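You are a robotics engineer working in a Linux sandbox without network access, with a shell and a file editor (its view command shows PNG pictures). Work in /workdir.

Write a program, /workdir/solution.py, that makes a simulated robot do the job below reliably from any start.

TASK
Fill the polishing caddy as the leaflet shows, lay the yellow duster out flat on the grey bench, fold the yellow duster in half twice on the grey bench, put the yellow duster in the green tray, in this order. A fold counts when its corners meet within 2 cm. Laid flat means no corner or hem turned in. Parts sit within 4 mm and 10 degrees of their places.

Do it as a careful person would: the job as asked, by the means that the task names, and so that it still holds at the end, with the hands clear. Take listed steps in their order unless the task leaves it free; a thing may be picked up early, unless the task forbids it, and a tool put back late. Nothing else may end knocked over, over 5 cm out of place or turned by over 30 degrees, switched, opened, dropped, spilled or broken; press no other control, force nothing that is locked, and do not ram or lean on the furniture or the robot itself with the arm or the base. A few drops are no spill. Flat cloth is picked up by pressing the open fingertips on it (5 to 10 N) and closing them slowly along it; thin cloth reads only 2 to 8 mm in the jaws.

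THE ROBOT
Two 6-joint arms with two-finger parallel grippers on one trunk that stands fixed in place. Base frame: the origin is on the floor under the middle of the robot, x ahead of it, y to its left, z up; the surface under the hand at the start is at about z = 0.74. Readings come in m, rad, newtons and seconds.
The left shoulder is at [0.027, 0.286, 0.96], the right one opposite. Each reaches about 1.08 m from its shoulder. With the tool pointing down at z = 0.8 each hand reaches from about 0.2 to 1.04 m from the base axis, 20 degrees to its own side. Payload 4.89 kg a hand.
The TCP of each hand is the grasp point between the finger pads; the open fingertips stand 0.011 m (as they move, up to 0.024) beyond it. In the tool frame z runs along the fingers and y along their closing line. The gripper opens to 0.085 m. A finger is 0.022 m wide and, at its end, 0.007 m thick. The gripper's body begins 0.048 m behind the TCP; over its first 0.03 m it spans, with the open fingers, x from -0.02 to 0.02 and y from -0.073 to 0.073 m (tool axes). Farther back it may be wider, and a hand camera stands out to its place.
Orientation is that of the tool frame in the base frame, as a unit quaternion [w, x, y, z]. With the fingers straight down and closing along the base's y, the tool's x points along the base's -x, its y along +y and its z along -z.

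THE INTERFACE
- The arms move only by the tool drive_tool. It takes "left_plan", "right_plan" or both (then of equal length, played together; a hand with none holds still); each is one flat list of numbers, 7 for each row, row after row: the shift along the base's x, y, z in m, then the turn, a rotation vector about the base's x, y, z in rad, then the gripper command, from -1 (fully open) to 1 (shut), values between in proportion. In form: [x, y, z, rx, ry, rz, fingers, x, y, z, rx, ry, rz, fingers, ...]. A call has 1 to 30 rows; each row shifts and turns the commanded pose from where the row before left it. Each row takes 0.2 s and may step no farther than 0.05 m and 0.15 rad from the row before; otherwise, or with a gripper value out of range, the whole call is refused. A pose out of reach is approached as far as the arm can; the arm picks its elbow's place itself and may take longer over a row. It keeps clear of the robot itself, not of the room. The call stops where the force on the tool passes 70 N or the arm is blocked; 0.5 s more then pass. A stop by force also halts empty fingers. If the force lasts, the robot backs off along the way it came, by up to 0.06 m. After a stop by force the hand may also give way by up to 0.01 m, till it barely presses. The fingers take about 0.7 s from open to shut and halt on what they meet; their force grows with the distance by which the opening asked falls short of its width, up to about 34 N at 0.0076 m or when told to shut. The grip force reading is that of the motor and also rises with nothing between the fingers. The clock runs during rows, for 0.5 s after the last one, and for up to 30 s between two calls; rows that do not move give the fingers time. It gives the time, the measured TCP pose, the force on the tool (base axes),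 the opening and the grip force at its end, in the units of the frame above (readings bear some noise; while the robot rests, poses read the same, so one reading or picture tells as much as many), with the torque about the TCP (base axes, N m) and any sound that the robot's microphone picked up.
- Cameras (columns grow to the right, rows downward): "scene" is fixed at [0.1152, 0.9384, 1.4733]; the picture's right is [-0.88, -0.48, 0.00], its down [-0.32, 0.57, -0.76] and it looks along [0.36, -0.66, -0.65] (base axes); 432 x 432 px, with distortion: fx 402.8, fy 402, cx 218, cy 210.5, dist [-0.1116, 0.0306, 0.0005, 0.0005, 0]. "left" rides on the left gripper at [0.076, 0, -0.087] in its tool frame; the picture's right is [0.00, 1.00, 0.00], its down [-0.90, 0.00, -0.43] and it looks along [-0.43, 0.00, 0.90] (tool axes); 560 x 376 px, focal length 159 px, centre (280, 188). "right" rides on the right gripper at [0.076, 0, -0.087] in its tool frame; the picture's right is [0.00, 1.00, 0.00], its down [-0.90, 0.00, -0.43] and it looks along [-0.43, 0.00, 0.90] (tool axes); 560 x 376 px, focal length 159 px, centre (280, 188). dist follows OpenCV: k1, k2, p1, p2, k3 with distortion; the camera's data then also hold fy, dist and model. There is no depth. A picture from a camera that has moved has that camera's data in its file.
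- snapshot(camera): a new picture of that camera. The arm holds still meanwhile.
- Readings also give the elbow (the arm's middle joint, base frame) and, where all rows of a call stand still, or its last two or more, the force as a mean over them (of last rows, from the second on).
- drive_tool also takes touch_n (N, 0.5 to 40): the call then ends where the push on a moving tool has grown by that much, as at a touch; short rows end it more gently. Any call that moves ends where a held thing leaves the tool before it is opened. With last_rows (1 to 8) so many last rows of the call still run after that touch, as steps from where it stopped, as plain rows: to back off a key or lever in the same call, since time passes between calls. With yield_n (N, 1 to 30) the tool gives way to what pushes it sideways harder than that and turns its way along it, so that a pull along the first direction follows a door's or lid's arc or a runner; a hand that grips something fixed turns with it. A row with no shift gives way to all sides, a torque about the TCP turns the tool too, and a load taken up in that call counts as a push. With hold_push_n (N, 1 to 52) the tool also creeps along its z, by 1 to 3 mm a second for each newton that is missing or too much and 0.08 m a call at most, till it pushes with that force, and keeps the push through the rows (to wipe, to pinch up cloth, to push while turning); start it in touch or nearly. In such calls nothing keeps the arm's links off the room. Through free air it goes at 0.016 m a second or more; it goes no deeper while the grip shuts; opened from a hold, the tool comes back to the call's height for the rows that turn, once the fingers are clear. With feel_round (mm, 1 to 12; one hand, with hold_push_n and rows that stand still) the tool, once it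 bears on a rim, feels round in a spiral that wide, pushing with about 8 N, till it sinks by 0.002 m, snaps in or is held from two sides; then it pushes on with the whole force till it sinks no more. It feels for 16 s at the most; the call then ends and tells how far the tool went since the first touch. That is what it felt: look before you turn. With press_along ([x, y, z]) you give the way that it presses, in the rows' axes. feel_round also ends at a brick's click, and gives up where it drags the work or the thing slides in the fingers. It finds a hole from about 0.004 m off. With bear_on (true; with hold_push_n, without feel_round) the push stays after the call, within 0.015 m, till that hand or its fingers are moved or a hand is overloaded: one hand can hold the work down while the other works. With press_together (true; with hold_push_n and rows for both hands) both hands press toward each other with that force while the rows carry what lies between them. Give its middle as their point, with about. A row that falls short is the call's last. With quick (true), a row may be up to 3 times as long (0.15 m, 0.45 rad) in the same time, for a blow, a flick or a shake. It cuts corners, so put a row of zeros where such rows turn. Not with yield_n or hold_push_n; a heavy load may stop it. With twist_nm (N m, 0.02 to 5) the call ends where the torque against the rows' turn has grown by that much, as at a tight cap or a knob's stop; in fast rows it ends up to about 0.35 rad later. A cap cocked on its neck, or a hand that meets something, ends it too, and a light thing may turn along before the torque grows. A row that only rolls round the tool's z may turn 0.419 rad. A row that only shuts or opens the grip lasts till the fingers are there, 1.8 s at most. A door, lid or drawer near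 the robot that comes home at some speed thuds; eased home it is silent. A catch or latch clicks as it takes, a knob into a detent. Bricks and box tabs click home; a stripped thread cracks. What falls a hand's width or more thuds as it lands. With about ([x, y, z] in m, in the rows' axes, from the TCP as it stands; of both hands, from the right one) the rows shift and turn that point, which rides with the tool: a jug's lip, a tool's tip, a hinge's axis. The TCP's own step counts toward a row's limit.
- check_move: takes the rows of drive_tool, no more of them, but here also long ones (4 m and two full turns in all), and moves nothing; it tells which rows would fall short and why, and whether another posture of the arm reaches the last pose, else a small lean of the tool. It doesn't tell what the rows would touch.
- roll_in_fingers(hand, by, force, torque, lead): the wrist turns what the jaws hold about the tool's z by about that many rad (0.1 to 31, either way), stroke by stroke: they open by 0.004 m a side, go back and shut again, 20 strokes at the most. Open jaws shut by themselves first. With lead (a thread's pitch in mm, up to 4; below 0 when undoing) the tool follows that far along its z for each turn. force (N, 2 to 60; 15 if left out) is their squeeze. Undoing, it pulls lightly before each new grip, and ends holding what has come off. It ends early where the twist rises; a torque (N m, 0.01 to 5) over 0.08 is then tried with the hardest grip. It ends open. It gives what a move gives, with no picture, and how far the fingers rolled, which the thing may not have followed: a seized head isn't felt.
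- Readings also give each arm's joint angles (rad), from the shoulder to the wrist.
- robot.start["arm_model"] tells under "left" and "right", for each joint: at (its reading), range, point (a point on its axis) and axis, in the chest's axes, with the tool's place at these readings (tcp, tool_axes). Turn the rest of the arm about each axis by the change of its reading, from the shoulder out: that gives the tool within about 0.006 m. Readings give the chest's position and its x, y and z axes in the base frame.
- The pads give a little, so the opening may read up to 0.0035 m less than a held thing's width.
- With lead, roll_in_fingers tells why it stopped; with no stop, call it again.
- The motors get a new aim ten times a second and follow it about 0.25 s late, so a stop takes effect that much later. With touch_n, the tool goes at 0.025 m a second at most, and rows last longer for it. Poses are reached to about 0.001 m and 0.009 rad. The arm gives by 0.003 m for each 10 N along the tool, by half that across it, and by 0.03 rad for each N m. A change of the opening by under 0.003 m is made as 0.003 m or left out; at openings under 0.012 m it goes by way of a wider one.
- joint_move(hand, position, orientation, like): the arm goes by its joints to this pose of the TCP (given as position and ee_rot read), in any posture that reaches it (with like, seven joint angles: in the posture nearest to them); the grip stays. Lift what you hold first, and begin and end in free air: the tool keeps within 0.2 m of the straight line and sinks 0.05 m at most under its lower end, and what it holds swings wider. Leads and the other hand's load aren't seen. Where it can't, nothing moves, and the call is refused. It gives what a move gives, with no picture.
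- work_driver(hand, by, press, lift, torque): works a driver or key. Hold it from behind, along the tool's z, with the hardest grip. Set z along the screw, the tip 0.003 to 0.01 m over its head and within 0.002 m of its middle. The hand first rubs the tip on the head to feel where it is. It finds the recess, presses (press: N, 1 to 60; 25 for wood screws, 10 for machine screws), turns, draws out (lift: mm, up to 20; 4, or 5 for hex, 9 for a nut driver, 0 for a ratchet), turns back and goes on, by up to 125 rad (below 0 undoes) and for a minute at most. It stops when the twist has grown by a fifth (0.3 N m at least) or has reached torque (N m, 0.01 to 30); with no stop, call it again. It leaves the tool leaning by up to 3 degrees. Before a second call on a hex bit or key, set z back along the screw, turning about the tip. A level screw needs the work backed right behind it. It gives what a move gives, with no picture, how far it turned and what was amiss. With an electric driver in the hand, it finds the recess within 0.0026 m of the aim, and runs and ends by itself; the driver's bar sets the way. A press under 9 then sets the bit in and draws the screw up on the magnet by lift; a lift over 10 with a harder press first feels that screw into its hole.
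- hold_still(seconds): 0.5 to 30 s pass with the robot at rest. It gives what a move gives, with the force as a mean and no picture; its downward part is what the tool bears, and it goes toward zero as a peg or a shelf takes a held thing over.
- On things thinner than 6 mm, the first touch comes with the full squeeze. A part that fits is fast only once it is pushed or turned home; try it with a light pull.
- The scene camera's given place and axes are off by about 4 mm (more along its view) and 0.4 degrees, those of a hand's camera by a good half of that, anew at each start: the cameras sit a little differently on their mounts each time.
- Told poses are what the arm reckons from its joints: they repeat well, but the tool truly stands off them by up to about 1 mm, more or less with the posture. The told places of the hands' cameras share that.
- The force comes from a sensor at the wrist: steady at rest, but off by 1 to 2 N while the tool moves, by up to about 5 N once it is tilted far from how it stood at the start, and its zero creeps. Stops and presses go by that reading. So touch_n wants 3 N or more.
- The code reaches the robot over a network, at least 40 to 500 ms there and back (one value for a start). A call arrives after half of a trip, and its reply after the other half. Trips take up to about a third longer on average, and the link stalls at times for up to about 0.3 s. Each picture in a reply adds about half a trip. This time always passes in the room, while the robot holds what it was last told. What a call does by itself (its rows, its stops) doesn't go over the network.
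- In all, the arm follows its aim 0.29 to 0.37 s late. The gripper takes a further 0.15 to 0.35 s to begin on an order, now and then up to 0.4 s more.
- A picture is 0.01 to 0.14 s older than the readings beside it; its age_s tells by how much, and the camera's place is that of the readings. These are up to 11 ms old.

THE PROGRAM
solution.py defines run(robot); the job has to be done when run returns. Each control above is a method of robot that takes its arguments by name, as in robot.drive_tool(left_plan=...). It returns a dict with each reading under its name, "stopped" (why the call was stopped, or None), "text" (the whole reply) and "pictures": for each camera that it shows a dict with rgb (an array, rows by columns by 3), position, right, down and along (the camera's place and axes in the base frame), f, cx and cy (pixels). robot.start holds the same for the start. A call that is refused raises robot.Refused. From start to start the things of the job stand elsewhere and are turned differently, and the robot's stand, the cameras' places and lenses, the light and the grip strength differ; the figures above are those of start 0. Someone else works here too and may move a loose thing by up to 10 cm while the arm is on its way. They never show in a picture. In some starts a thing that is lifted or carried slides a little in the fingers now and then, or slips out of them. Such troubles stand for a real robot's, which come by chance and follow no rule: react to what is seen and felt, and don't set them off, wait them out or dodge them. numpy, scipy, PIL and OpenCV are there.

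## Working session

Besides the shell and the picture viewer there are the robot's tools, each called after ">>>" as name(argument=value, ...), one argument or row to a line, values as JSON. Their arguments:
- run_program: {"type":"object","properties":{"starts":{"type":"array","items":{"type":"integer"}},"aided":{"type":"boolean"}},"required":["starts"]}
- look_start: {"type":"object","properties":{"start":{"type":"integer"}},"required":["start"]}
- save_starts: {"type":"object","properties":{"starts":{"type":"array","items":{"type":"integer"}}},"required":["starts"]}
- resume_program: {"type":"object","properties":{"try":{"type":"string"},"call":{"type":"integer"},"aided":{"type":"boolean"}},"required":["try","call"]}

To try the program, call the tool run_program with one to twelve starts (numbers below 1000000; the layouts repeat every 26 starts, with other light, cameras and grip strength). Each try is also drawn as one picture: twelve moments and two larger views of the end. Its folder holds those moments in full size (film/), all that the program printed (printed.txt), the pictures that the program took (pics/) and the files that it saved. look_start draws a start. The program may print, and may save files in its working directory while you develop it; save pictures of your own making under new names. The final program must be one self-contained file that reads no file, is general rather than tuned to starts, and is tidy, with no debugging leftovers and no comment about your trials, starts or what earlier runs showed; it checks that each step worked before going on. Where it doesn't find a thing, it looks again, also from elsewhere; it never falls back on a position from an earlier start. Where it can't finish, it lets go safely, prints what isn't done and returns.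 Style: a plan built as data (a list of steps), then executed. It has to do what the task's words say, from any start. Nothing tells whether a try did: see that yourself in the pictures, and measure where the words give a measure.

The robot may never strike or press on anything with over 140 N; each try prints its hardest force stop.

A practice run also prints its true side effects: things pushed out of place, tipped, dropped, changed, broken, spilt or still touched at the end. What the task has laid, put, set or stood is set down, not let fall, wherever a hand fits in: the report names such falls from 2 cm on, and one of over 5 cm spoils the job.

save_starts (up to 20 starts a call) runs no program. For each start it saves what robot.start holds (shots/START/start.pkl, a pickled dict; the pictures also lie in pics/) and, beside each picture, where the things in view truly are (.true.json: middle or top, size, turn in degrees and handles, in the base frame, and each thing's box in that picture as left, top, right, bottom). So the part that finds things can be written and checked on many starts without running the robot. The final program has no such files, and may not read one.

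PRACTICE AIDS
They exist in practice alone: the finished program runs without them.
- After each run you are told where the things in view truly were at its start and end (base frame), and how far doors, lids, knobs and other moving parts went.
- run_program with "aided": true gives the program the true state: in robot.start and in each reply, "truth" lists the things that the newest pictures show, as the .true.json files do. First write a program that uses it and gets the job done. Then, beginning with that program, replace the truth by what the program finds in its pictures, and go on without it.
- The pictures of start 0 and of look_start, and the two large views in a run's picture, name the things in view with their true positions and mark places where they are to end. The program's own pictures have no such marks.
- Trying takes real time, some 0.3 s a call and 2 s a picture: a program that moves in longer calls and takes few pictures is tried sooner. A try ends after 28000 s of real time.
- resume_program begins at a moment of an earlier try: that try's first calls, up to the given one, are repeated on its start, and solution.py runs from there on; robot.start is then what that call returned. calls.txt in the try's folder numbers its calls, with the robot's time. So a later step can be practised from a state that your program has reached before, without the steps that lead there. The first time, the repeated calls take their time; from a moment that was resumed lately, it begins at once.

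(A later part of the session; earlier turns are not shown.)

>>> run_program(
  starts=[32,39,41,45,47,48,49,51,26,35,37,43],
  aided=true,
)

```text
start 32: the program ran to its end; ended at 1427 s after 704 calls; force stops 0; side effects: duster tray was pushed out of place; picture: runs/065_start32/film.png
truly, at the start (base frame, m): green wax tin middle [0.506, -0.071, 0.767], turned -118.0 degrees; steel wool roll middle [0.443, -0.241, 0.773], turned 127.0 degrees; red touch-up pot middle [0.541, -0.15, 0.769], turned -50.0 degrees; cream touch-up pot middle [0.585, -0.06, 0.769], turned 23.0 degrees; blue polish bottle middle [0.575, 0.077, 0.759], turned -180.0 degrees; orange oil bottle middle [0.512, -0.316, 0.754], turned -180.0 degrees; round dusting brush middle [0.56, -0.21, 0.801], turned -90.0 degrees; yellow duster middle [0.561, 0.222, 0.762], its own corners [[0.615, 0.234, 0.741], [0.65, 0.168, 0.741], [0.584, 0.238, 0.786], [0.543, 0.298, 0.741]], 20% lying open; grey bench top [0.795, 0.2, 0.74], turned -90.0 degrees; duster tray top [0.617, 0.517, 0.744], turned -125.0 degrees; caddy leaflet middle [0.912, 0.23, 0.873], turned -94.0 degrees; caddy board middle [0.605, -0.13, 0.751], turned -90.0 degrees; polishing caddy middle [0.69, -0.13, 0.761], turned -90.0 degrees; green tray middle [0.617, 0.517, 0.751], turned -125.0 degrees
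truly, at the end (base frame, m): green wax tin middle [0.665, -0.051, 0.773], turned -118.0 degrees; steel wool roll middle [0.666, -0.118, 0.779], turned 127.0 degrees; red touch-up pot middle [0.666, -0.171, 0.775], turned -50.0 degrees; cream touch-up pot middle [0.666, -0.219, 0.775], turned 52.0 degrees; blue polish bottle middle [0.727, -0.075, 0.803], turned -117.0 degrees; orange oil bottle middle [0.728, -0.143, 0.801], turned 174.0 degrees; round dusting brush middle [0.727, -0.198, 0.807], turned -90.0 degrees; yellow duster middle [0.536, 0.246, 0.747], its own corners [[0.622, 0.167, 0.743], [0.613, 0.177, 0.741], [0.596, 0.173, 0.749], [0.589, 0.166, 0.748]], 27% lying open; grey bench top [0.795, 0.2, 0.74], turned -90.0 degrees; duster tray top [0.544, 0.553, 0.744], turned -90.0 degrees; green tray middle [0.544, 0.553, 0.751], turned -90.0 degrees; caddy board middle [0.605, -0.13, 0.751], turned -90.0 degrees; polishing caddy middle [0.69, -0.13, 0.761], turned -90.0 degrees; caddy leaflet middle [0.912, 0.23, 0.873], turned -94.0 degrees
caddy t 374 real 630
lay_flat FAILED t 523 [191, 231]
lay the duster flat: the duster slipped out of the fingers
lay_flat t 756 [314, 314, 315, 317]
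fold_once t 787 [2, 3]
fold_again FAILED t 817 23
fold the duster a second time: the second fold is not even
lay_flat FAILED t 1107 [35, 134, 148, 291]
lay the duster flat: the duster slipped out of the fingers
lay_flat t 1347 [307, 310, 310, 310]
fold_once t 1382 [4, 10]
fold_again t 1412 34
CAP dev cap
end t 1427 real 4322

start 39: the program ran to its end; ended at 826 s after 495 calls; force stops 0; side effects: none; picture: runs/065_start39/film.png
truly, at the start (base frame, m): green wax tin middle [0.521, -0.08, 0.765], turned 23.0 degrees; steel wool roll middle [0.527, -0.213, 0.773], turned -90.0 degrees; red touch-up pot middle [0.559, -0.346, 0.769], turned 51.0 degrees; cream touch-up pot middle [0.634, -0.265, 0.769], turned 61.0 degrees; blue polish bottle middle [0.639, -0.117, 0.797], turned 180.0 degrees; orange oil bottle middle [0.658, -0.429, 0.754], turned -3.0 degrees; round dusting brush middle [0.61, -0.31, 0.801], turned -90.0 degrees; yellow duster middle [0.657, 0.1, 0.76], its own corners [[0.716, 0.128, 0.741], [0.752, 0.053, 0.741], [0.643, 0.149, 0.786], [0.586, 0.164, 0.741]], 21% lying open; grey bench top [0.845, 0.1, 0.74], turned -90.0 degrees; duster tray top [0.719, 0.455, 0.744], turned -84.0 degrees; polishing caddy middle [0.74, -0.23, 0.761], turned -90.0 degrees; caddy board middle [0.655, -0.23, 0.751], turned -90.0 degrees
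truly, at the end (base frame, m): green wax tin middle [0.719, -0.15, 0.773], turned 43.0 degrees; steel wool roll middle [0.718, -0.219, 0.779], turned -89.0 degrees; red touch-up pot middle [0.718, -0.274, 0.775], turned 77.0 degrees; cream touch-up pot middle [0.718, -0.321, 0.775], turned 62.0 degrees; blue polish bottle middle [0.78, -0.176, 0.803], turned 180.0 degrees; orange oil bottle middle [0.778, -0.242, 0.801], turned 47.0 degrees; round dusting brush middle [0.78, -0.3, 0.807], turned -91.0 degrees; yellow duster middle [0.726, 0.459, 0.748], its own corners [[0.803, 0.382, 0.748], [0.806, 0.408, 0.75], [0.808, 0.385, 0.745], [0.802, 0.384, 0.747]], 26% lying open; grey bench top [0.845, 0.1, 0.74], turned -90.0 degrees; duster tray top [0.719, 0.455, 0.744], turned -84.0 degrees; caddy board middle [0.655, -0.23, 0.751], turned -90.0 degrees; polishing caddy middle [0.742, -0.231, 0.761], turned -90.0 degrees; green tray middle [0.719, 0.455, 0.751], turned -84.0 degrees
red pot: stopped in row 3 (right hand): the held thing left the tool; the commanded pose is now the measured one; trying again
check the caddy: the cream pot is not in its pocket
lay_flat t 708 [313, 315, 318, 319]
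fold_once t 742 [4, 5]
fold_again t 773 10
straighten t 791 12
put_in_tray t 819 26
Not done: check the caddy.
end t 826 real 1777

start 41: the program ran to its end; ended at 1387 s after 676 calls; force stops 0; side effects: duster tray was pushed out of place; duster is still touched; picture: runs/065_start41/film.png
truly, at the start (base frame, m): green wax tin middle [0.488, -0.077, 0.764], turned -128.0 degrees; steel wool roll middle [0.518, -0.256, 0.773], turned 127.0 degrees; red touch-up pot middle [0.61, -0.365, 0.769], turned 34.0 degrees; cream touch-up pot middle [0.512, -0.316, 0.769], turned -93.0 degrees; blue polish bottle middle [0.63, -0.121, 0.797], turned 92.0 degrees; orange oil bottle middle [0.617, -0.27, 0.795], turned -78.0 degrees; round dusting brush middle [0.61, -0.31, 0.801], turned -90.0 degrees; yellow duster middle [0.68, 0.082, 0.759], its own corners [[0.741, 0.141, 0.741], [0.787, 0.058, 0.741], [0.613, 0.089, 0.741], [0.611, 0.171, 0.741]], 26% lying open; grey bench top [0.845, 0.1, 0.74], turned -90.0 degrees; duster tray top [0.685, 0.35, 0.744], turned -97.0 degrees; caddy board middle [0.655, -0.23, 0.751], turned -90.0 degrees; polishing caddy middle [0.74, -0.23, 0.761], turned -90.0 degrees
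truly, at the end (base frame, m): green wax tin middle [0.718, -0.15, 0.773], turned -114.0 degrees; steel wool roll middle [0.717, -0.216, 0.779], turned 127.0 degrees; red touch-up pot middle [0.716, -0.27, 0.775], turned 35.0 degrees; cream touch-up pot middle [0.715, -0.317, 0.775], turned -98.0 degrees; blue polish bottle middle [0.78, -0.174, 0.803], turned 92.0 degrees; orange oil bottle middle [0.778, -0.242, 0.801], turned -56.0 degrees; round dusting brush middle [0.777, -0.297, 0.807], turned -81.0 degrees; yellow duster middle [0.511, 0.086, 0.749], its own corners [[0.629, 0.097, 0.741], [0.495, 0.27, 0.744], [0.616, 0.098, 0.745], [0.471, -0.072, 0.741]], 39% lying open; grey bench top [0.845, 0.1, 0.74], turned -90.0 degrees; duster tray top [0.594, 0.449, 0.744], turned -90.0 degrees; caddy board middle [0.655, -0.23, 0.751], turned -90.0 degrees; polishing caddy middle [0.741, -0.229, 0.761], turned -91.0 degrees; green tray middle [0.594, 0.449, 0.751], turned -90.0 degrees; caddy leaflet middle [0.977, 0.005, 0.873], turned -94.0 degrees
cream pot: it did not sink into its pocket; trying again
caddy t 413 real 687
lay_flat t 642 [311, 312, 314, 314]
fold_once t 677 [3, 6]
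fold_again t 707 41
straighten FAILED t 724 40
even out the folded duster: the corners do not meet
lay_flat FAILED t 1094 [107, 183, 193, 193]
lay the duster flat: the duster slipped out of the fingers
CAP dev cap
end t 1387 real 4351

start 45: the program ran to its end; ended at 758 s after 404 calls; force stops 0; side effects: none; picture: runs/065_start45/film.png
truly, at the start (base frame, m): green wax tin middle [0.497, 0.0, 0.767], turned 80.0 degrees; steel wool roll middle [0.474, -0.108, 0.769], turned 64.0 degrees; red touch-up pot middle [0.618, -0.258, 0.769], turned -102.0 degrees; cream touch-up pot middle [0.524, -0.194, 0.769], turned 79.0 degrees; blue polish bottle middle [0.601, -0.024, 0.797], turned -171.0 degrees; orange oil bottle middle [0.641, -0.167, 0.795], turned 2.0 degrees; round dusting brush middle [0.61, -0.21, 0.801], turned -90.0 degrees; yellow duster middle [0.677, 0.207, 0.762], its own corners [[0.727, 0.24, 0.741], [0.779, 0.18, 0.747], [0.634, 0.231, 0.787], [0.611, 0.282, 0.741]], 20% lying open; grey bench top [0.845, 0.2, 0.74], turned -90.0 degrees; duster tray top [0.639, 0.482, 0.744], turned -75.0 degrees; polishing caddy middle [0.74, -0.13, 0.761], turned -90.0 degrees; caddy board middle [0.655, -0.13, 0.751], turned -90.0 degrees
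truly, at the end (base frame, m): green wax tin middle [0.714, -0.049, 0.773], turned 81.0 degrees; steel wool roll middle [0.714, -0.118, 0.779], turned 63.0 degrees; red touch-up pot middle [0.714, -0.172, 0.775], turned -79.0 degrees; cream touch-up pot middle [0.714, -0.219, 0.775], turned 57.0 degrees; blue polish bottle middle [0.777, -0.075, 0.803], turned -170.0 degrees; orange oil bottle middle [0.777, -0.142, 0.801], turned 25.0 degrees; round dusting brush middle [0.777, -0.198, 0.807], turned -90.0 degrees; yellow duster middle [0.646, 0.491, 0.749], its own corners [[0.739, 0.44, 0.752], [0.739, 0.445, 0.75], [0.738, 0.447, 0.748], [0.738, 0.441, 0.753]], 26% lying open; grey bench top [0.845, 0.2, 0.74], turned -90.0 degrees; duster tray top [0.639, 0.482, 0.744], turned -74.0 degrees; caddy board middle [0.655, -0.13, 0.751], turned -90.0 degrees; green tray middle [0.639, 0.482, 0.751], turned -74.0 degrees; polishing caddy middle [0.74, -0.13, 0.761], turned -90.0 degrees
caddy t 361 real 566
lay_flat t 610 [313, 314, 314, 318]
fold_once t 648 [2, 4]
fold_again t 675 17
straighten t 695 18
put_in_tray t 727 9
The job is done.
end t 758 real 1562

start 47: the program ran to its end; ended at 1245 s after 609 calls; force stops 2, the hardest at 99 N; side effects: none; picture: runs/065_start47/film.png
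truly, at the start (base frame, m): green wax tin middle [0.445, -0.002, 0.767], turned -159.0 degrees; steel wool roll middle [0.468, -0.085, 0.773], turned -59.0 degrees; red touch-up pot middle [0.447, -0.176, 0.769], turned -178.0 degrees; cream touch-up pot middle [0.47, -0.315, 0.756], turned -178.0 degrees; blue polish bottle middle [0.582, -0.046, 0.797], turned 83.0 degrees; orange oil bottle middle [0.538, -0.155, 0.795], turned 118.0 degrees; round dusting brush middle [0.56, -0.21, 0.801], turned -90.0 degrees; yellow duster middle [0.652, 0.229, 0.763], its own corners [[0.707, 0.274, 0.741], [0.75, 0.193, 0.741], [0.62, 0.241, 0.797], [0.625, 0.324, 0.745]], 21% lying open; grey bench top [0.795, 0.2, 0.74], turned -90.0 degrees; duster tray top [0.575, 0.468, 0.744], turned -124.0 degrees; polishing caddy middle [0.69, -0.13, 0.761], turned -90.0 degrees; caddy board middle [0.605, -0.13, 0.751], turned -90.0 degrees; green tray middle [0.575, 0.468, 0.751], turned -124.0 degrees; caddy leaflet middle [0.959, 0.188, 0.873], turned -95.0 degrees
truly, at the end (base frame, m): green wax tin middle [0.664, -0.05, 0.773], turned -115.0 degrees; steel wool roll middle [0.664, -0.117, 0.779], turned -59.0 degrees; red touch-up pot middle [0.664, -0.171, 0.775], turned -178.0 degrees; cream touch-up pot middle [0.664, -0.219, 0.775], turned 169.0 degrees; blue polish bottle middle [0.726, -0.075, 0.803], turned 84.0 degrees; orange oil bottle middle [0.727, -0.142, 0.801], turned 140.0 degrees; round dusting brush middle [0.726, -0.198, 0.807], turned -90.0 degrees; yellow duster middle [0.493, 0.162, 0.746], its own corners [[0.467, 0.115, 0.742], [0.473, 0.251, 0.746], [0.623, 0.308, 0.741], [0.616, 0.1, 0.755]], 57% lying open; grey bench top [0.795, 0.2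, 0.74], turned -90.0 degrees; duster tray top [0.575, 0.47, 0.744], turned -124.0 degrees; green tray middle [0.575, 0.47, 0.751], turned -124.0 degrees; caddy board middle [0.605, -0.13, 0.751], turned -90.0 degrees; polishing caddy middle [0.69, -0.13, 0.761], turned -90.0 degrees
caddy t 369 real 573
lay_flat FAILED t 754 [97, 170]
lay the duster flat: the duster was not found
lay_flat FAILED t 952 [48, 154, 175, 202]
lay the duster flat: the corner lies too near the other hand
lay_flat FAILED t 1165 [137, 157, 161, 247]
lay the duster flat: the right hand fell short of its aim
letting go: the right hand fell short of its aim
make room on the bench: the right hand fell short of its aim
letting go: the right hand fell short of its aim
make room on the bench: the right hand fell short of its aim
letting go: the right hand fell short of its aim
make room on the bench: the right hand fell short of its aim
letting go: the right hand fell short of its aim
make room on the bench: stopped in row 1 (left hand): the arm was blocked (forearm on the other arm); the commanded pose is now the measured one
letting go: the right hand fell short of its aim
make room on the bench: stopped in row 2 (left hand): the arm was blocked; the commanded pose is now the measured one
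letting go: the right hand fell short of its aim
make room on the bench: stopped in row 2 (left hand): the arm was blocked (forearm on the other arm); the commanded pose is now the measured one
letting go: the right hand fell short of its aim
make room on the bench: stopped in row 1 (left hand): the arm was blocked (forearm on the other arm); the commanded pose is now the measured one
letting go: the right hand fell short of its aim
Not done: make room on the bench; lay the duster flat; fold the duster once; fold the duster a second time; even out the folded duster; put the duster in the tray; check the duster in the tray.
end t 1245 real 3803

start 48: the program ran to its end; ended at 808 s after 448 calls; force stops 0; side effects: none; picture: runs/065_start48/film.png
truly, at the start (base frame, m): green wax tin middle [0.482, -0.075, 0.765], turned 29.0 degrees; steel wool roll middle [0.51, -0.162, 0.773], turned -17.0 degrees; red touch-up pot middle [0.522, -0.356, 0.756], turned -178.0 degrees; cream touch-up pot middle [0.614, -0.114, 0.769], turned -40.0 degrees; blue polish bottle middle [0.627, 0.027, 0.759], turned 179.0 degrees; orange oil bottle middle [0.582, -0.212, 0.795], turned -172.0 degrees; round dusting brush middle [0.61, -0.26, 0.801], turned -90.0 degrees; yellow duster middle [0.674, 0.198, 0.759], its own corners [[0.736, 0.237, 0.741], [0.783, 0.172, 0.742], [0.604, 0.203, 0.741], [0.585, 0.266, 0.752]], 25% lying open; grey bench top [0.845, 0.15, 0.74], turned -90.0 degrees; duster tray top [0.677, 0.408, 0.744], turned -67.0 degrees; caddy board middle [0.655, -0.18, 0.751], turned -90.0 degrees; polishing caddy middle [0.74, -0.18, 0.761], turned -90.0 degrees
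truly, at the end (base frame, m): green wax tin middle [0.714, -0.099, 0.773], turned 28.0 degrees; steel wool roll middle [0.714, -0.167, 0.779], turned -17.0 degrees; red touch-up pot middle [0.715, -0.221, 0.775], turned -96.0 degrees; cream touch-up pot middle [0.715, -0.269, 0.775], turned -40.0 degrees; blue polish bottle middle [0.776, -0.125, 0.803], turned -153.0 degrees; orange oil bottle middle [0.776, -0.192, 0.801], turned -149.0 degrees; round dusting brush middle [0.776, -0.248, 0.807], turned -90.0 degrees; yellow duster middle [0.681, 0.421, 0.748], its own corners [[0.779, 0.381, 0.748], [0.779, 0.386, 0.747], [0.782, 0.389, 0.745], [0.778, 0.383, 0.75]], 26% lying open; grey bench top [0.845, 0.15, 0.74], turned -90.0 degrees; duster tray top [0.677, 0.409, 0.744], turned -67.0 degrees; caddy board middle [0.655, -0.18, 0.751], turned -90.0 degrees; polishing caddy middle [0.74, -0.18, 0.761], turned -90.0 degrees; green tray middle [0.677, 0.409, 0.751], turned -67.0 degrees
caddy t 412 real 683
lay_flat t 655 [315, 316, 317, 318]
fold_once t 696 [2, 5]
fold_again t 728 17
straighten t 746 17
put_in_tray t 777 9
The job is done.
end t 808 real 1704

start 49: the program ran to its end; ended at 1457 s after 713 calls; force stops 0; side effects: duster tray was pushed out of place; duster is still touched; picture: runs/065_start49/film.png
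truly, at the start (base frame, m): green wax tin middle [0.451, 0.023, 0.764], turned 31.0 degrees; steel wool roll middle [0.49, -0.086, 0.773], turned 99.0 degrees; red touch-up pot middle [0.477, -0.182, 0.769], turned -90.0 degrees; cream touch-up pot middle [0.584, -0.134, 0.769], turned 173.0 degrees; blue polish bottle middle [0.495, -0.268, 0.797], turned 137.0 degrees; orange oil bottle middle [0.576, 0.056, 0.754], turned 178.0 degrees; round dusting brush middle [0.56, -0.21, 0.801], turned -90.0 degrees; yellow duster middle [0.636, 0.227, 0.759], its own corners [[0.722, 0.284, 0.744], [0.736, 0.188, 0.741], [0.608, 0.272, 0.774], [0.551, 0.286, 0.741]], 20% lying open; grey bench top [0.795, 0.2, 0.74], turned -90.0 degrees; duster tray top [0.607, 0.465, 0.744], turned -129.0 degrees; polishing caddy middle [0.69, -0.13, 0.761], turned -90.0 degrees; caddy board middle [0.605, -0.13, 0.751], turned -90.0 degrees; caddy leaflet middle [0.914, 0.177, 0.873], turned -94.0 degrees
truly, at the end (base frame, m): green wax tin middle [0.664, -0.051, 0.773], turned 29.0 degrees; steel wool roll middle [0.665, -0.118, 0.779], turned -151.0 degrees; red touch-up pot middle [0.665, -0.173, 0.775], turned -105.0 degrees; cream touch-up pot middle [0.665, -0.219, 0.775], turned 172.0 degrees; blue polish bottle middle [0.727, -0.075, 0.803], turned 137.0 degrees; orange oil bottle middle [0.727, -0.142, 0.801], turned -76.0 degrees; round dusting brush middle [0.727, -0.198, 0.807], turned -90.0 degrees; yellow duster middle [0.443, 0.163, 0.749], its own corners [[0.422, 0.372, 0.745], [0.541, 0.151, 0.745], [0.418, 0.047, 0.747], [0.554, 0.197, 0.741]], 34% lying open; grey bench top [0.795, 0.2, 0.74], turned -90.0 degrees; duster tray top [0.543, 0.548, 0.744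], turned -90.0 degrees; caddy board middle [0.605, -0.13, 0.751], turned -90.0 degrees; polishing caddy middle [0.69, -0.13, 0.761], turned -90.0 degrees; green tray middle [0.543, 0.548, 0.751], turned -90.0 degrees; caddy leaflet middle [0.914, 0.177, 0.873], turned -94.0 degrees
steel wool: the fingers did not close on it; trying again
caddy t 426 real 691
lay_flat t 669 [313, 314, 316, 316]
fold_once t 702 [5, 6]
fold_again t 733 43
straighten t 752 44
put_in_tray FAILED t 783 43
put the duster in the tray: the duster is not in the tray
lay_flat FAILED t 848 193
lay the duster flat: stopped in row 8 (left hand): the held thing left the tool; the commanded pose is now the measured one
lay_flat FAILED t 1130 [139, 181]
lay the duster flat: the corner lies too near the other hand
lay_flat FAILED t 1317 [71, 109, 113, 172]
lay the duster flat: the corner lies too near the other hand
CAP dev cap
end t 1457 real 4380

start 51: the program ran to its end; ended at 1412 s after 656 calls; force stops 0; side effects: duster tray was pushed out of place; picture: runs/065_start51/film.png
truly, at the start (base frame, m): green wax tin middle [0.452, -0.108, 0.767], turned 77.0 degrees; steel wool roll middle [0.522, -0.099, 0.773], turned 75.0 degrees; red touch-up pot middle [0.528, -0.355, 0.769], turned 17.0 degrees; cream touch-up pot middle [0.452, -0.366, 0.769], turned -57.0 degrees; blue polish bottle middle [0.551, -0.167, 0.797], turned 90.0 degrees; orange oil bottle middle [0.505, -0.272, 0.795], turned 159.0 degrees; round dusting brush middle [0.56, -0.31, 0.801], turned -90.0 degrees; yellow duster middle [0.554, 0.088, 0.759], its own corners [[0.615, 0.121, 0.741], [0.665, 0.059, 0.741], [0.481, 0.082, 0.741], [0.544, 0.183, 0.741]], 23% lying open; grey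 bench top [0.795, 0.1, 0.74], turned -90.0 degrees; duster tray top [0.63, 0.316, 0.744], turned -59.0 degrees; caddy board middle [0.605, -0.23, 0.751], turned -90.0 degrees; polishing caddy middle [0.69, -0.23, 0.761], turned -90.0 degrees
truly, at the end (base frame, m): green wax tin middle [0.668, -0.152, 0.773], turned 77.0 degrees; steel wool roll middle [0.668, -0.219, 0.779], turned -172.0 degrees; red touch-up pot middle [0.668, -0.273, 0.775], turned 16.0 degrees; cream touch-up pot middle [0.668, -0.321, 0.775], turned -57.0 degrees; blue polish bottle middle [0.729, -0.176, 0.803], turned 89.0 degrees; orange oil bottle middle [0.73, -0.243, 0.801], turned -180.0 degrees; round dusting brush middle [0.729, -0.299, 0.807], turned -89.0 degrees; yellow duster middle [0.578, 0.055, 0.752], its own corners [[0.655, 0.117, 0.743], [0.436, 0.0, 0.756], [0.658, 0.158, 0.741], [0.526, 0.115, 0.769]], 37% lying open; grey bench top [0.795, 0.1, 0.74], turned -90.0 degrees; duster tray top [0.544, 0.451, 0.744], turned -90.0 degrees; green tray middle [0.544, 0.451, 0.751], turned -90.0 degrees; caddy board middle [0.605, -0.23, 0.751], turned -90.0 degrees; polishing caddy middle [0.692, -0.231, 0.761], turned -90.0 degrees; teal painting t-shirt middle [0.801, 0.687, 0.771], its own corners (two of the hem, then the upper outer ends) [[0.767, 0.674, 0.747], [0.794, 0.671, 0.741], [0.858, 0.602, 0.741], [0.773, 0.789, 0.741]], the middle of its top edge [0.844, 0.705, 0.742], 21% lying open
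caddy t 322 real 537
lay_flat FAILED t 517 [75, 123]
lay the duster flat: the corner lies too near the other hand
lay_flat FAILED t 699 [136, 156, 170, 184]
lay the duster flat: the corner lies too near the other hand
lay_flat t 991 [294, 307, 311, 316]
fold_once t 1024 [4, 7]
fold_again FAILED t 1051 147
fold the duster a second time: the second fold is not even
lay_flat FAILED t 1386 [70, 188]
lay the duster flat: the corner lies too near the other hand
CAP dev cap
end t 1412 real 4304

start 26: the program ran to its end; ended at 1452 s after 651 calls; force stops 0; side effects: none; picture: runs/065_start26/film.png
truly, at the start (base frame, m): green wax tin middle [0.573, -0.024, 0.767], turned 94.0 degrees; steel wool roll middle [0.454, -0.105, 0.773], turned 47.0 degrees; red touch-up pot middle [0.496, -0.189, 0.769], turned -54.0 degrees; cream touch-up pot middle [0.58, -0.095, 0.769], turned -169.0 degrees; blue polish bottle middle [0.522, -0.119, 0.797], turned -61.0 degrees; orange oil bottle middle [0.592, -0.148, 0.795], turned -45.0 degrees; round dusting brush middle [0.56, -0.21, 0.801], turned -90.0 degrees; yellow duster middle [0.647, 0.205, 0.757], its own corners [[0.722, 0.246, 0.741], [0.747, 0.159, 0.746], [0.585, 0.23, 0.742], [0.569, 0.266, 0.741]], 26% lying open; grey bench top [0.795, 0.2, 0.74], turned -90.0 degrees; duster tray top [0.566, 0.535, 0.744], turned -76.0 degrees; caddy board middle [0.605, -0.13, 0.751], turned -90.0 degrees; polishing caddy middle [0.69, -0.13, 0.761], turned -90.0 degrees; green tray middle [0.566, 0.535, 0.751], turned -76.0 degrees
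truly, at the end (base frame, m): green wax tin middle [0.663, -0.05, 0.773], turned 50.0 degrees; steel wool roll middle [0.664, -0.117, 0.779], turned 10.0 degrees; red touch-up pot middle [0.664, -0.171, 0.775], turned 6.0 degrees; cream touch-up pot middle [0.664, -0.219, 0.775], turned -139.0 degrees; blue polish bottle middle [0.726, -0.075, 0.803], turned -61.0 degrees; orange oil bottle middle [0.726, -0.141, 0.801], turned -37.0 degrees; round dusting brush middle [0.726, -0.198, 0.807], turned -90.0 degrees; yellow duster middle [0.469, 0.182, 0.726], its own corners [[0.375, 0.35, 0.661], [0.605, 0.312, 0.759], [0.598, 0.011, 0.742], [0.37, 0.056, 0.646]], 73% lying open; grey bench top [0.795, 0.2, 0.74], turned -90.0 degrees; duster tray top [0.544, 0.547, 0.744], turned -90.0 degrees; caddy board middle [0.605, -0.13, 0.751], turned -90.0 degrees; green tray middle [0.544, 0.547, 0.751], turned -90.0 degrees; polishing caddy middle [0.69, -0.13, 0.761], turned -90.0 degrees
caddy t 329 real 568
lay_flat FAILED t 905 [17, 61, 71, 173]
lay the duster flat: no hem came free
CAP dev cap
end t 1452 real 4304

start 35: the program ran to its end; ended at 1465 s after 807 calls; force stops 0; side effects: none; picture: runs/065_start35/film.png
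truly, at the start (base frame, m): green wax tin middle [0.477, 0.015, 0.767], turned -90.0 degrees; steel wool roll middle [0.546, -0.021, 0.773], turned 90.0 degrees; red touch-up pot middle [0.454, -0.113, 0.769], turned 162.0 degrees; cream touch-up pot middle [0.484, -0.26, 0.756], turned -180.0 degrees; blue polish bottle middle [0.564, 0.042, 0.797], turned 67.0 degrees; orange oil bottle middle [0.476, -0.056, 0.795], turned 110.0 degrees; round dusting brush middle [0.56, -0.16, 0.801], turned -90.0 degrees; yellow duster middle [0.622, 0.275, 0.761], its own corners [[0.677, 0.325, 0.741], [0.721, 0.236, 0.741], [0.62, 0.3, 0.795], [0.588, 0.359, 0.76]], 20% lying open; grey bench top [0.795, 0.25, 0.74], turned -90.0 degrees; duster tray top [0.56, 0.468, 0.744], turned -83.0 degrees; polishing caddy middle [0.69, -0.08, 0.761], turned -90.0 degrees; caddy board middle [0.605, -0.08, 0.751], turned -90.0 degrees; caddy leaflet middle [0.859, 0.32, 0.873], turned -87.0 degrees; green tray middle [0.56, 0.468, 0.751], turned -83.0 degrees
truly, at the end (base frame, m): green wax tin middle [0.663, -0.006, 0.773], turned -68.0 degrees; steel wool roll middle [1.169, -0.352, 0.761], turned 154.0 degrees; red touch-up pot middle [0.664, -0.129, 0.775], turned 136.0 degrees; cream touch-up pot middle [0.664, -0.176, 0.775], turned 55.0 degrees; blue polish bottle middle [0.725, -0.031, 0.803], turned 67.0 degrees; orange oil bottle middle [0.725, -0.099, 0.801], turned 111.0 degrees; round dusting brush middle [0.726, -0.154, 0.807], turned -99.0 degrees; yellow duster middle [0.565, 0.476, 0.749], its own corners [[0.649, 0.411, 0.745], [0.644, 0.407, 0.746], [0.645, 0.404, 0.75], [0.642, 0.417, 0.757]], 26% lying open; grey bench top [0.795, 0.25, 0.74], turned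 -90.0 degrees; duster tray top [0.56, 0.469, 0.744], turned -83.0 degrees; caddy board middle [0.605, -0.08, 0.751], turned -90.0 degrees; green tray middle [0.56, 0.469, 0.751], turned -83.0 degrees; polishing caddy middle [0.688, -0.087, 0.761], turned -90.0 degrees
put the steel wool in the caddy: the steel wool is not in its pocket
red pot: stopped in row 4 (right hand): the held thing left the tool; the commanded pose is now the measured one; trying again
check the caddy: the steel wool is not in its pocket
lay_flat t 840 [310, 314, 315, 318]
fold_once t 875 [4, 9]
fold_again t 902 17
straighten FAILED t 919 16
even out the folded duster: the corners do not meet
lay_flat t 1330 [309, 310, 316, 317]
fold_once t 1361 [3, 11]
fold_again t 1392 15
straighten t 1410 16
put_in_tray t 1439 15
Not done: put the steel wool in the caddy; check the caddy.
end t 1465 real 3656

start 37: the program ran to its end; ended at 693 s after 382 calls; force stops 0; side effects: none; picture: runs/065_start37/film.png
truly, at the start (base frame, m): green wax tin middle [0.564, -0.113, 0.767], turned 115.0 degrees; steel wool roll middle [0.527, -0.213, 0.773], turned -90.0 degrees; red touch-up pot middle [0.505, -0.281, 0.769], turned 139.0 degrees; cream touch-up pot middle [0.5, -0.404, 0.756], turned -1.0 degrees; blue polish bottle middle [0.635, -0.171, 0.797], turned -71.0 degrees; orange oil bottle middle [0.572, -0.361, 0.795], turned 58.0 degrees; round dusting brush middle [0.61, -0.31, 0.801], turned -90.0 degrees; yellow duster middle [0.645, 0.101, 0.762], its own corners [[0.706, 0.128, 0.744], [0.728, 0.044, 0.742], [0.65, 0.128, 0.789], [0.571, 0.176, 0.746]], 20% lying open; grey bench top [0.845, 0.1, 0.74], turned -90.0 degrees; duster tray top [0.655, 0.464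, 0.744], turned -92.0 degrees; caddy board middle [0.655, -0.23, 0.751], turned -90.0 degrees; polishing caddy middle [0.74, -0.23, 0.761], turned -90.0 degrees; caddy leaflet middle [0.986, 0.111, 0.873], turned -104.0 degrees
truly, at the end (base frame, m): green wax tin middle [0.718, -0.15, 0.773], turned 85.0 degrees; steel wool roll middle [0.717, -0.217, 0.779], turned -90.0 degrees; red touch-up pot middle [0.716, -0.272, 0.775], turned 139.0 degrees; cream touch-up pot middle [0.715, -0.319, 0.775], turned 27.0 degrees; blue polish bottle middle [0.779, -0.177, 0.803], turned -71.0 degrees; orange oil bottle middle [0.777, -0.243, 0.801], turned 73.0 degrees; round dusting brush middle [0.777, -0.299, 0.807], turned -91.0 degrees; yellow duster middle [0.661, 0.473, 0.749], its own corners [[0.728, 0.393, 0.749], [0.732, 0.415, 0.749], [0.732, 0.389, 0.745], [0.727, 0.388, 0.748]], 26% lying open; grey bench top [0.845, 0.1, 0.74], turned -90.0 degrees; duster tray top [0.655, 0.464, 0.744], turned -92.0 degrees; caddy board middle [0.655, -0.23, 0.751], turned -90.0 degrees; green tray middle [0.655, 0.464, 0.751], turned -92.0 degrees; polishing caddy middle [0.74, -0.231, 0.761], turned -91.0 degrees
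caddy t 352 real 615
lay_flat t 571 [312, 313, 314, 317]
fold_once t 607 [5, 7]
fold_again t 638 11
straighten t 656 19
put_in_tray t 686 27
The job is done.
end t 693 real 1592

start 43: the program ran to its end; ended at 649 s after 387 calls; force stops 0; side effects: none; picture: runs/065_start43/film.png
truly, at the start (base frame, m): green wax tin middle [0.496, -0.04, 0.767], turned -74.0 degrees; steel wool roll middle [0.558, -0.286, 0.769], turned -97.0 degrees; red touch-up pot middle [0.626, -0.315, 0.756], turned 176.0 degrees; cream touch-up pot middle [0.441, -0.131, 0.769], turned 114.0 degrees; blue polish bottle middle [0.581, -0.047, 0.797], turned 28.0 degrees; orange oil bottle middle [0.502, -0.173, 0.795], turned 118.0 degrees; round dusting brush middle [0.56, -0.21, 0.801], turned -90.0 degrees; yellow duster middle [0.619, 0.231, 0.757], its own corners [[0.668, 0.274, 0.741], [0.73, 0.233, 0.746], [0.525, 0.215, 0.741], [0.516, 0.26, 0.741]], 23% lying open; grey bench top [0.795, 0.2, 0.74], turned -90.0 degrees; duster tray top [0.536, 0.459, 0.744], turned -95.0 degrees; caddy board middle [0.605, -0.13, 0.751], turned -90.0 degrees; polishing caddy middle [0.69, -0.13, 0.761], turned -90.0 degrees; caddy leaflet middle [0.855, 0.271, 0.873], turned -96.0 degrees
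truly, at the end (base frame, m): green wax tin middle [0.664, -0.05, 0.773], turned -74.0 degrees; steel wool roll middle [0.664, -0.117, 0.779], turned -95.0 degrees; red touch-up pot middle [0.664, -0.172, 0.775], turned -171.0 degrees; cream touch-up pot middle [0.664, -0.218, 0.775], turned 115.0 degrees; blue polish bottle middle [0.726, -0.074, 0.803], turned 28.0 degrees; orange oil bottle middle [0.726, -0.142, 0.801], turned 140.0 degrees; round dusting brush middle [0.726, -0.198, 0.807], turned -90.0 degrees; yellow duster middle [0.539, 0.112, 0.756], its own corners [[0.661, 0.072, 0.741], [0.643, 0.191, 0.741], [0.52, 0.186, 0.742], [0.554, -0.027, 0.75]], 40% lying open; grey bench top [0.795, 0.2, 0.74], turned -90.0 degrees; duster tray top [0.536, 0.459, 0.744], turned -94.0 degrees; green tray middle [0.536, 0.459, 0.751], turned -94.0 degrees; caddy board middle [0.605, -0.13, 0.751], turned -90.0 degrees; polishing caddy middle [0.69, -0.13, 0.761], turned -90.0 degrees
caddy t 362 real 584
lay_flat FAILED t 576 [135, 167]
lay the duster flat: the right hand fell short of its aim
letting go: the right hand fell short of its aim
make room on the bench: the right hand fell short of its aim
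letting go: the right hand fell short of its aim
make room on the bench: the right hand fell short of its aim
letting go: the right hand fell short of its aim
make room on the bench: the right hand fell short of its aim
letting go: the right hand fell short of its aim
make room on the bench: the right hand fell short of its aim
letting go: the right hand fell short of its aim
make room on the bench: the right hand fell short of its aim
letting go: the right hand fell short of its aim
make room on the bench: the right hand fell short of its aim
letting go: the right hand fell short of its aim
make room on the bench: the right hand fell short of its aim
letting go: the right hand fell short of its aim
Not done: make room on the bench; lay the duster flat; fold the duster once; fold the duster a second time; even out the folded duster; put the duster in the tray; check the duster in the tray.
end t 648 real 1450
```

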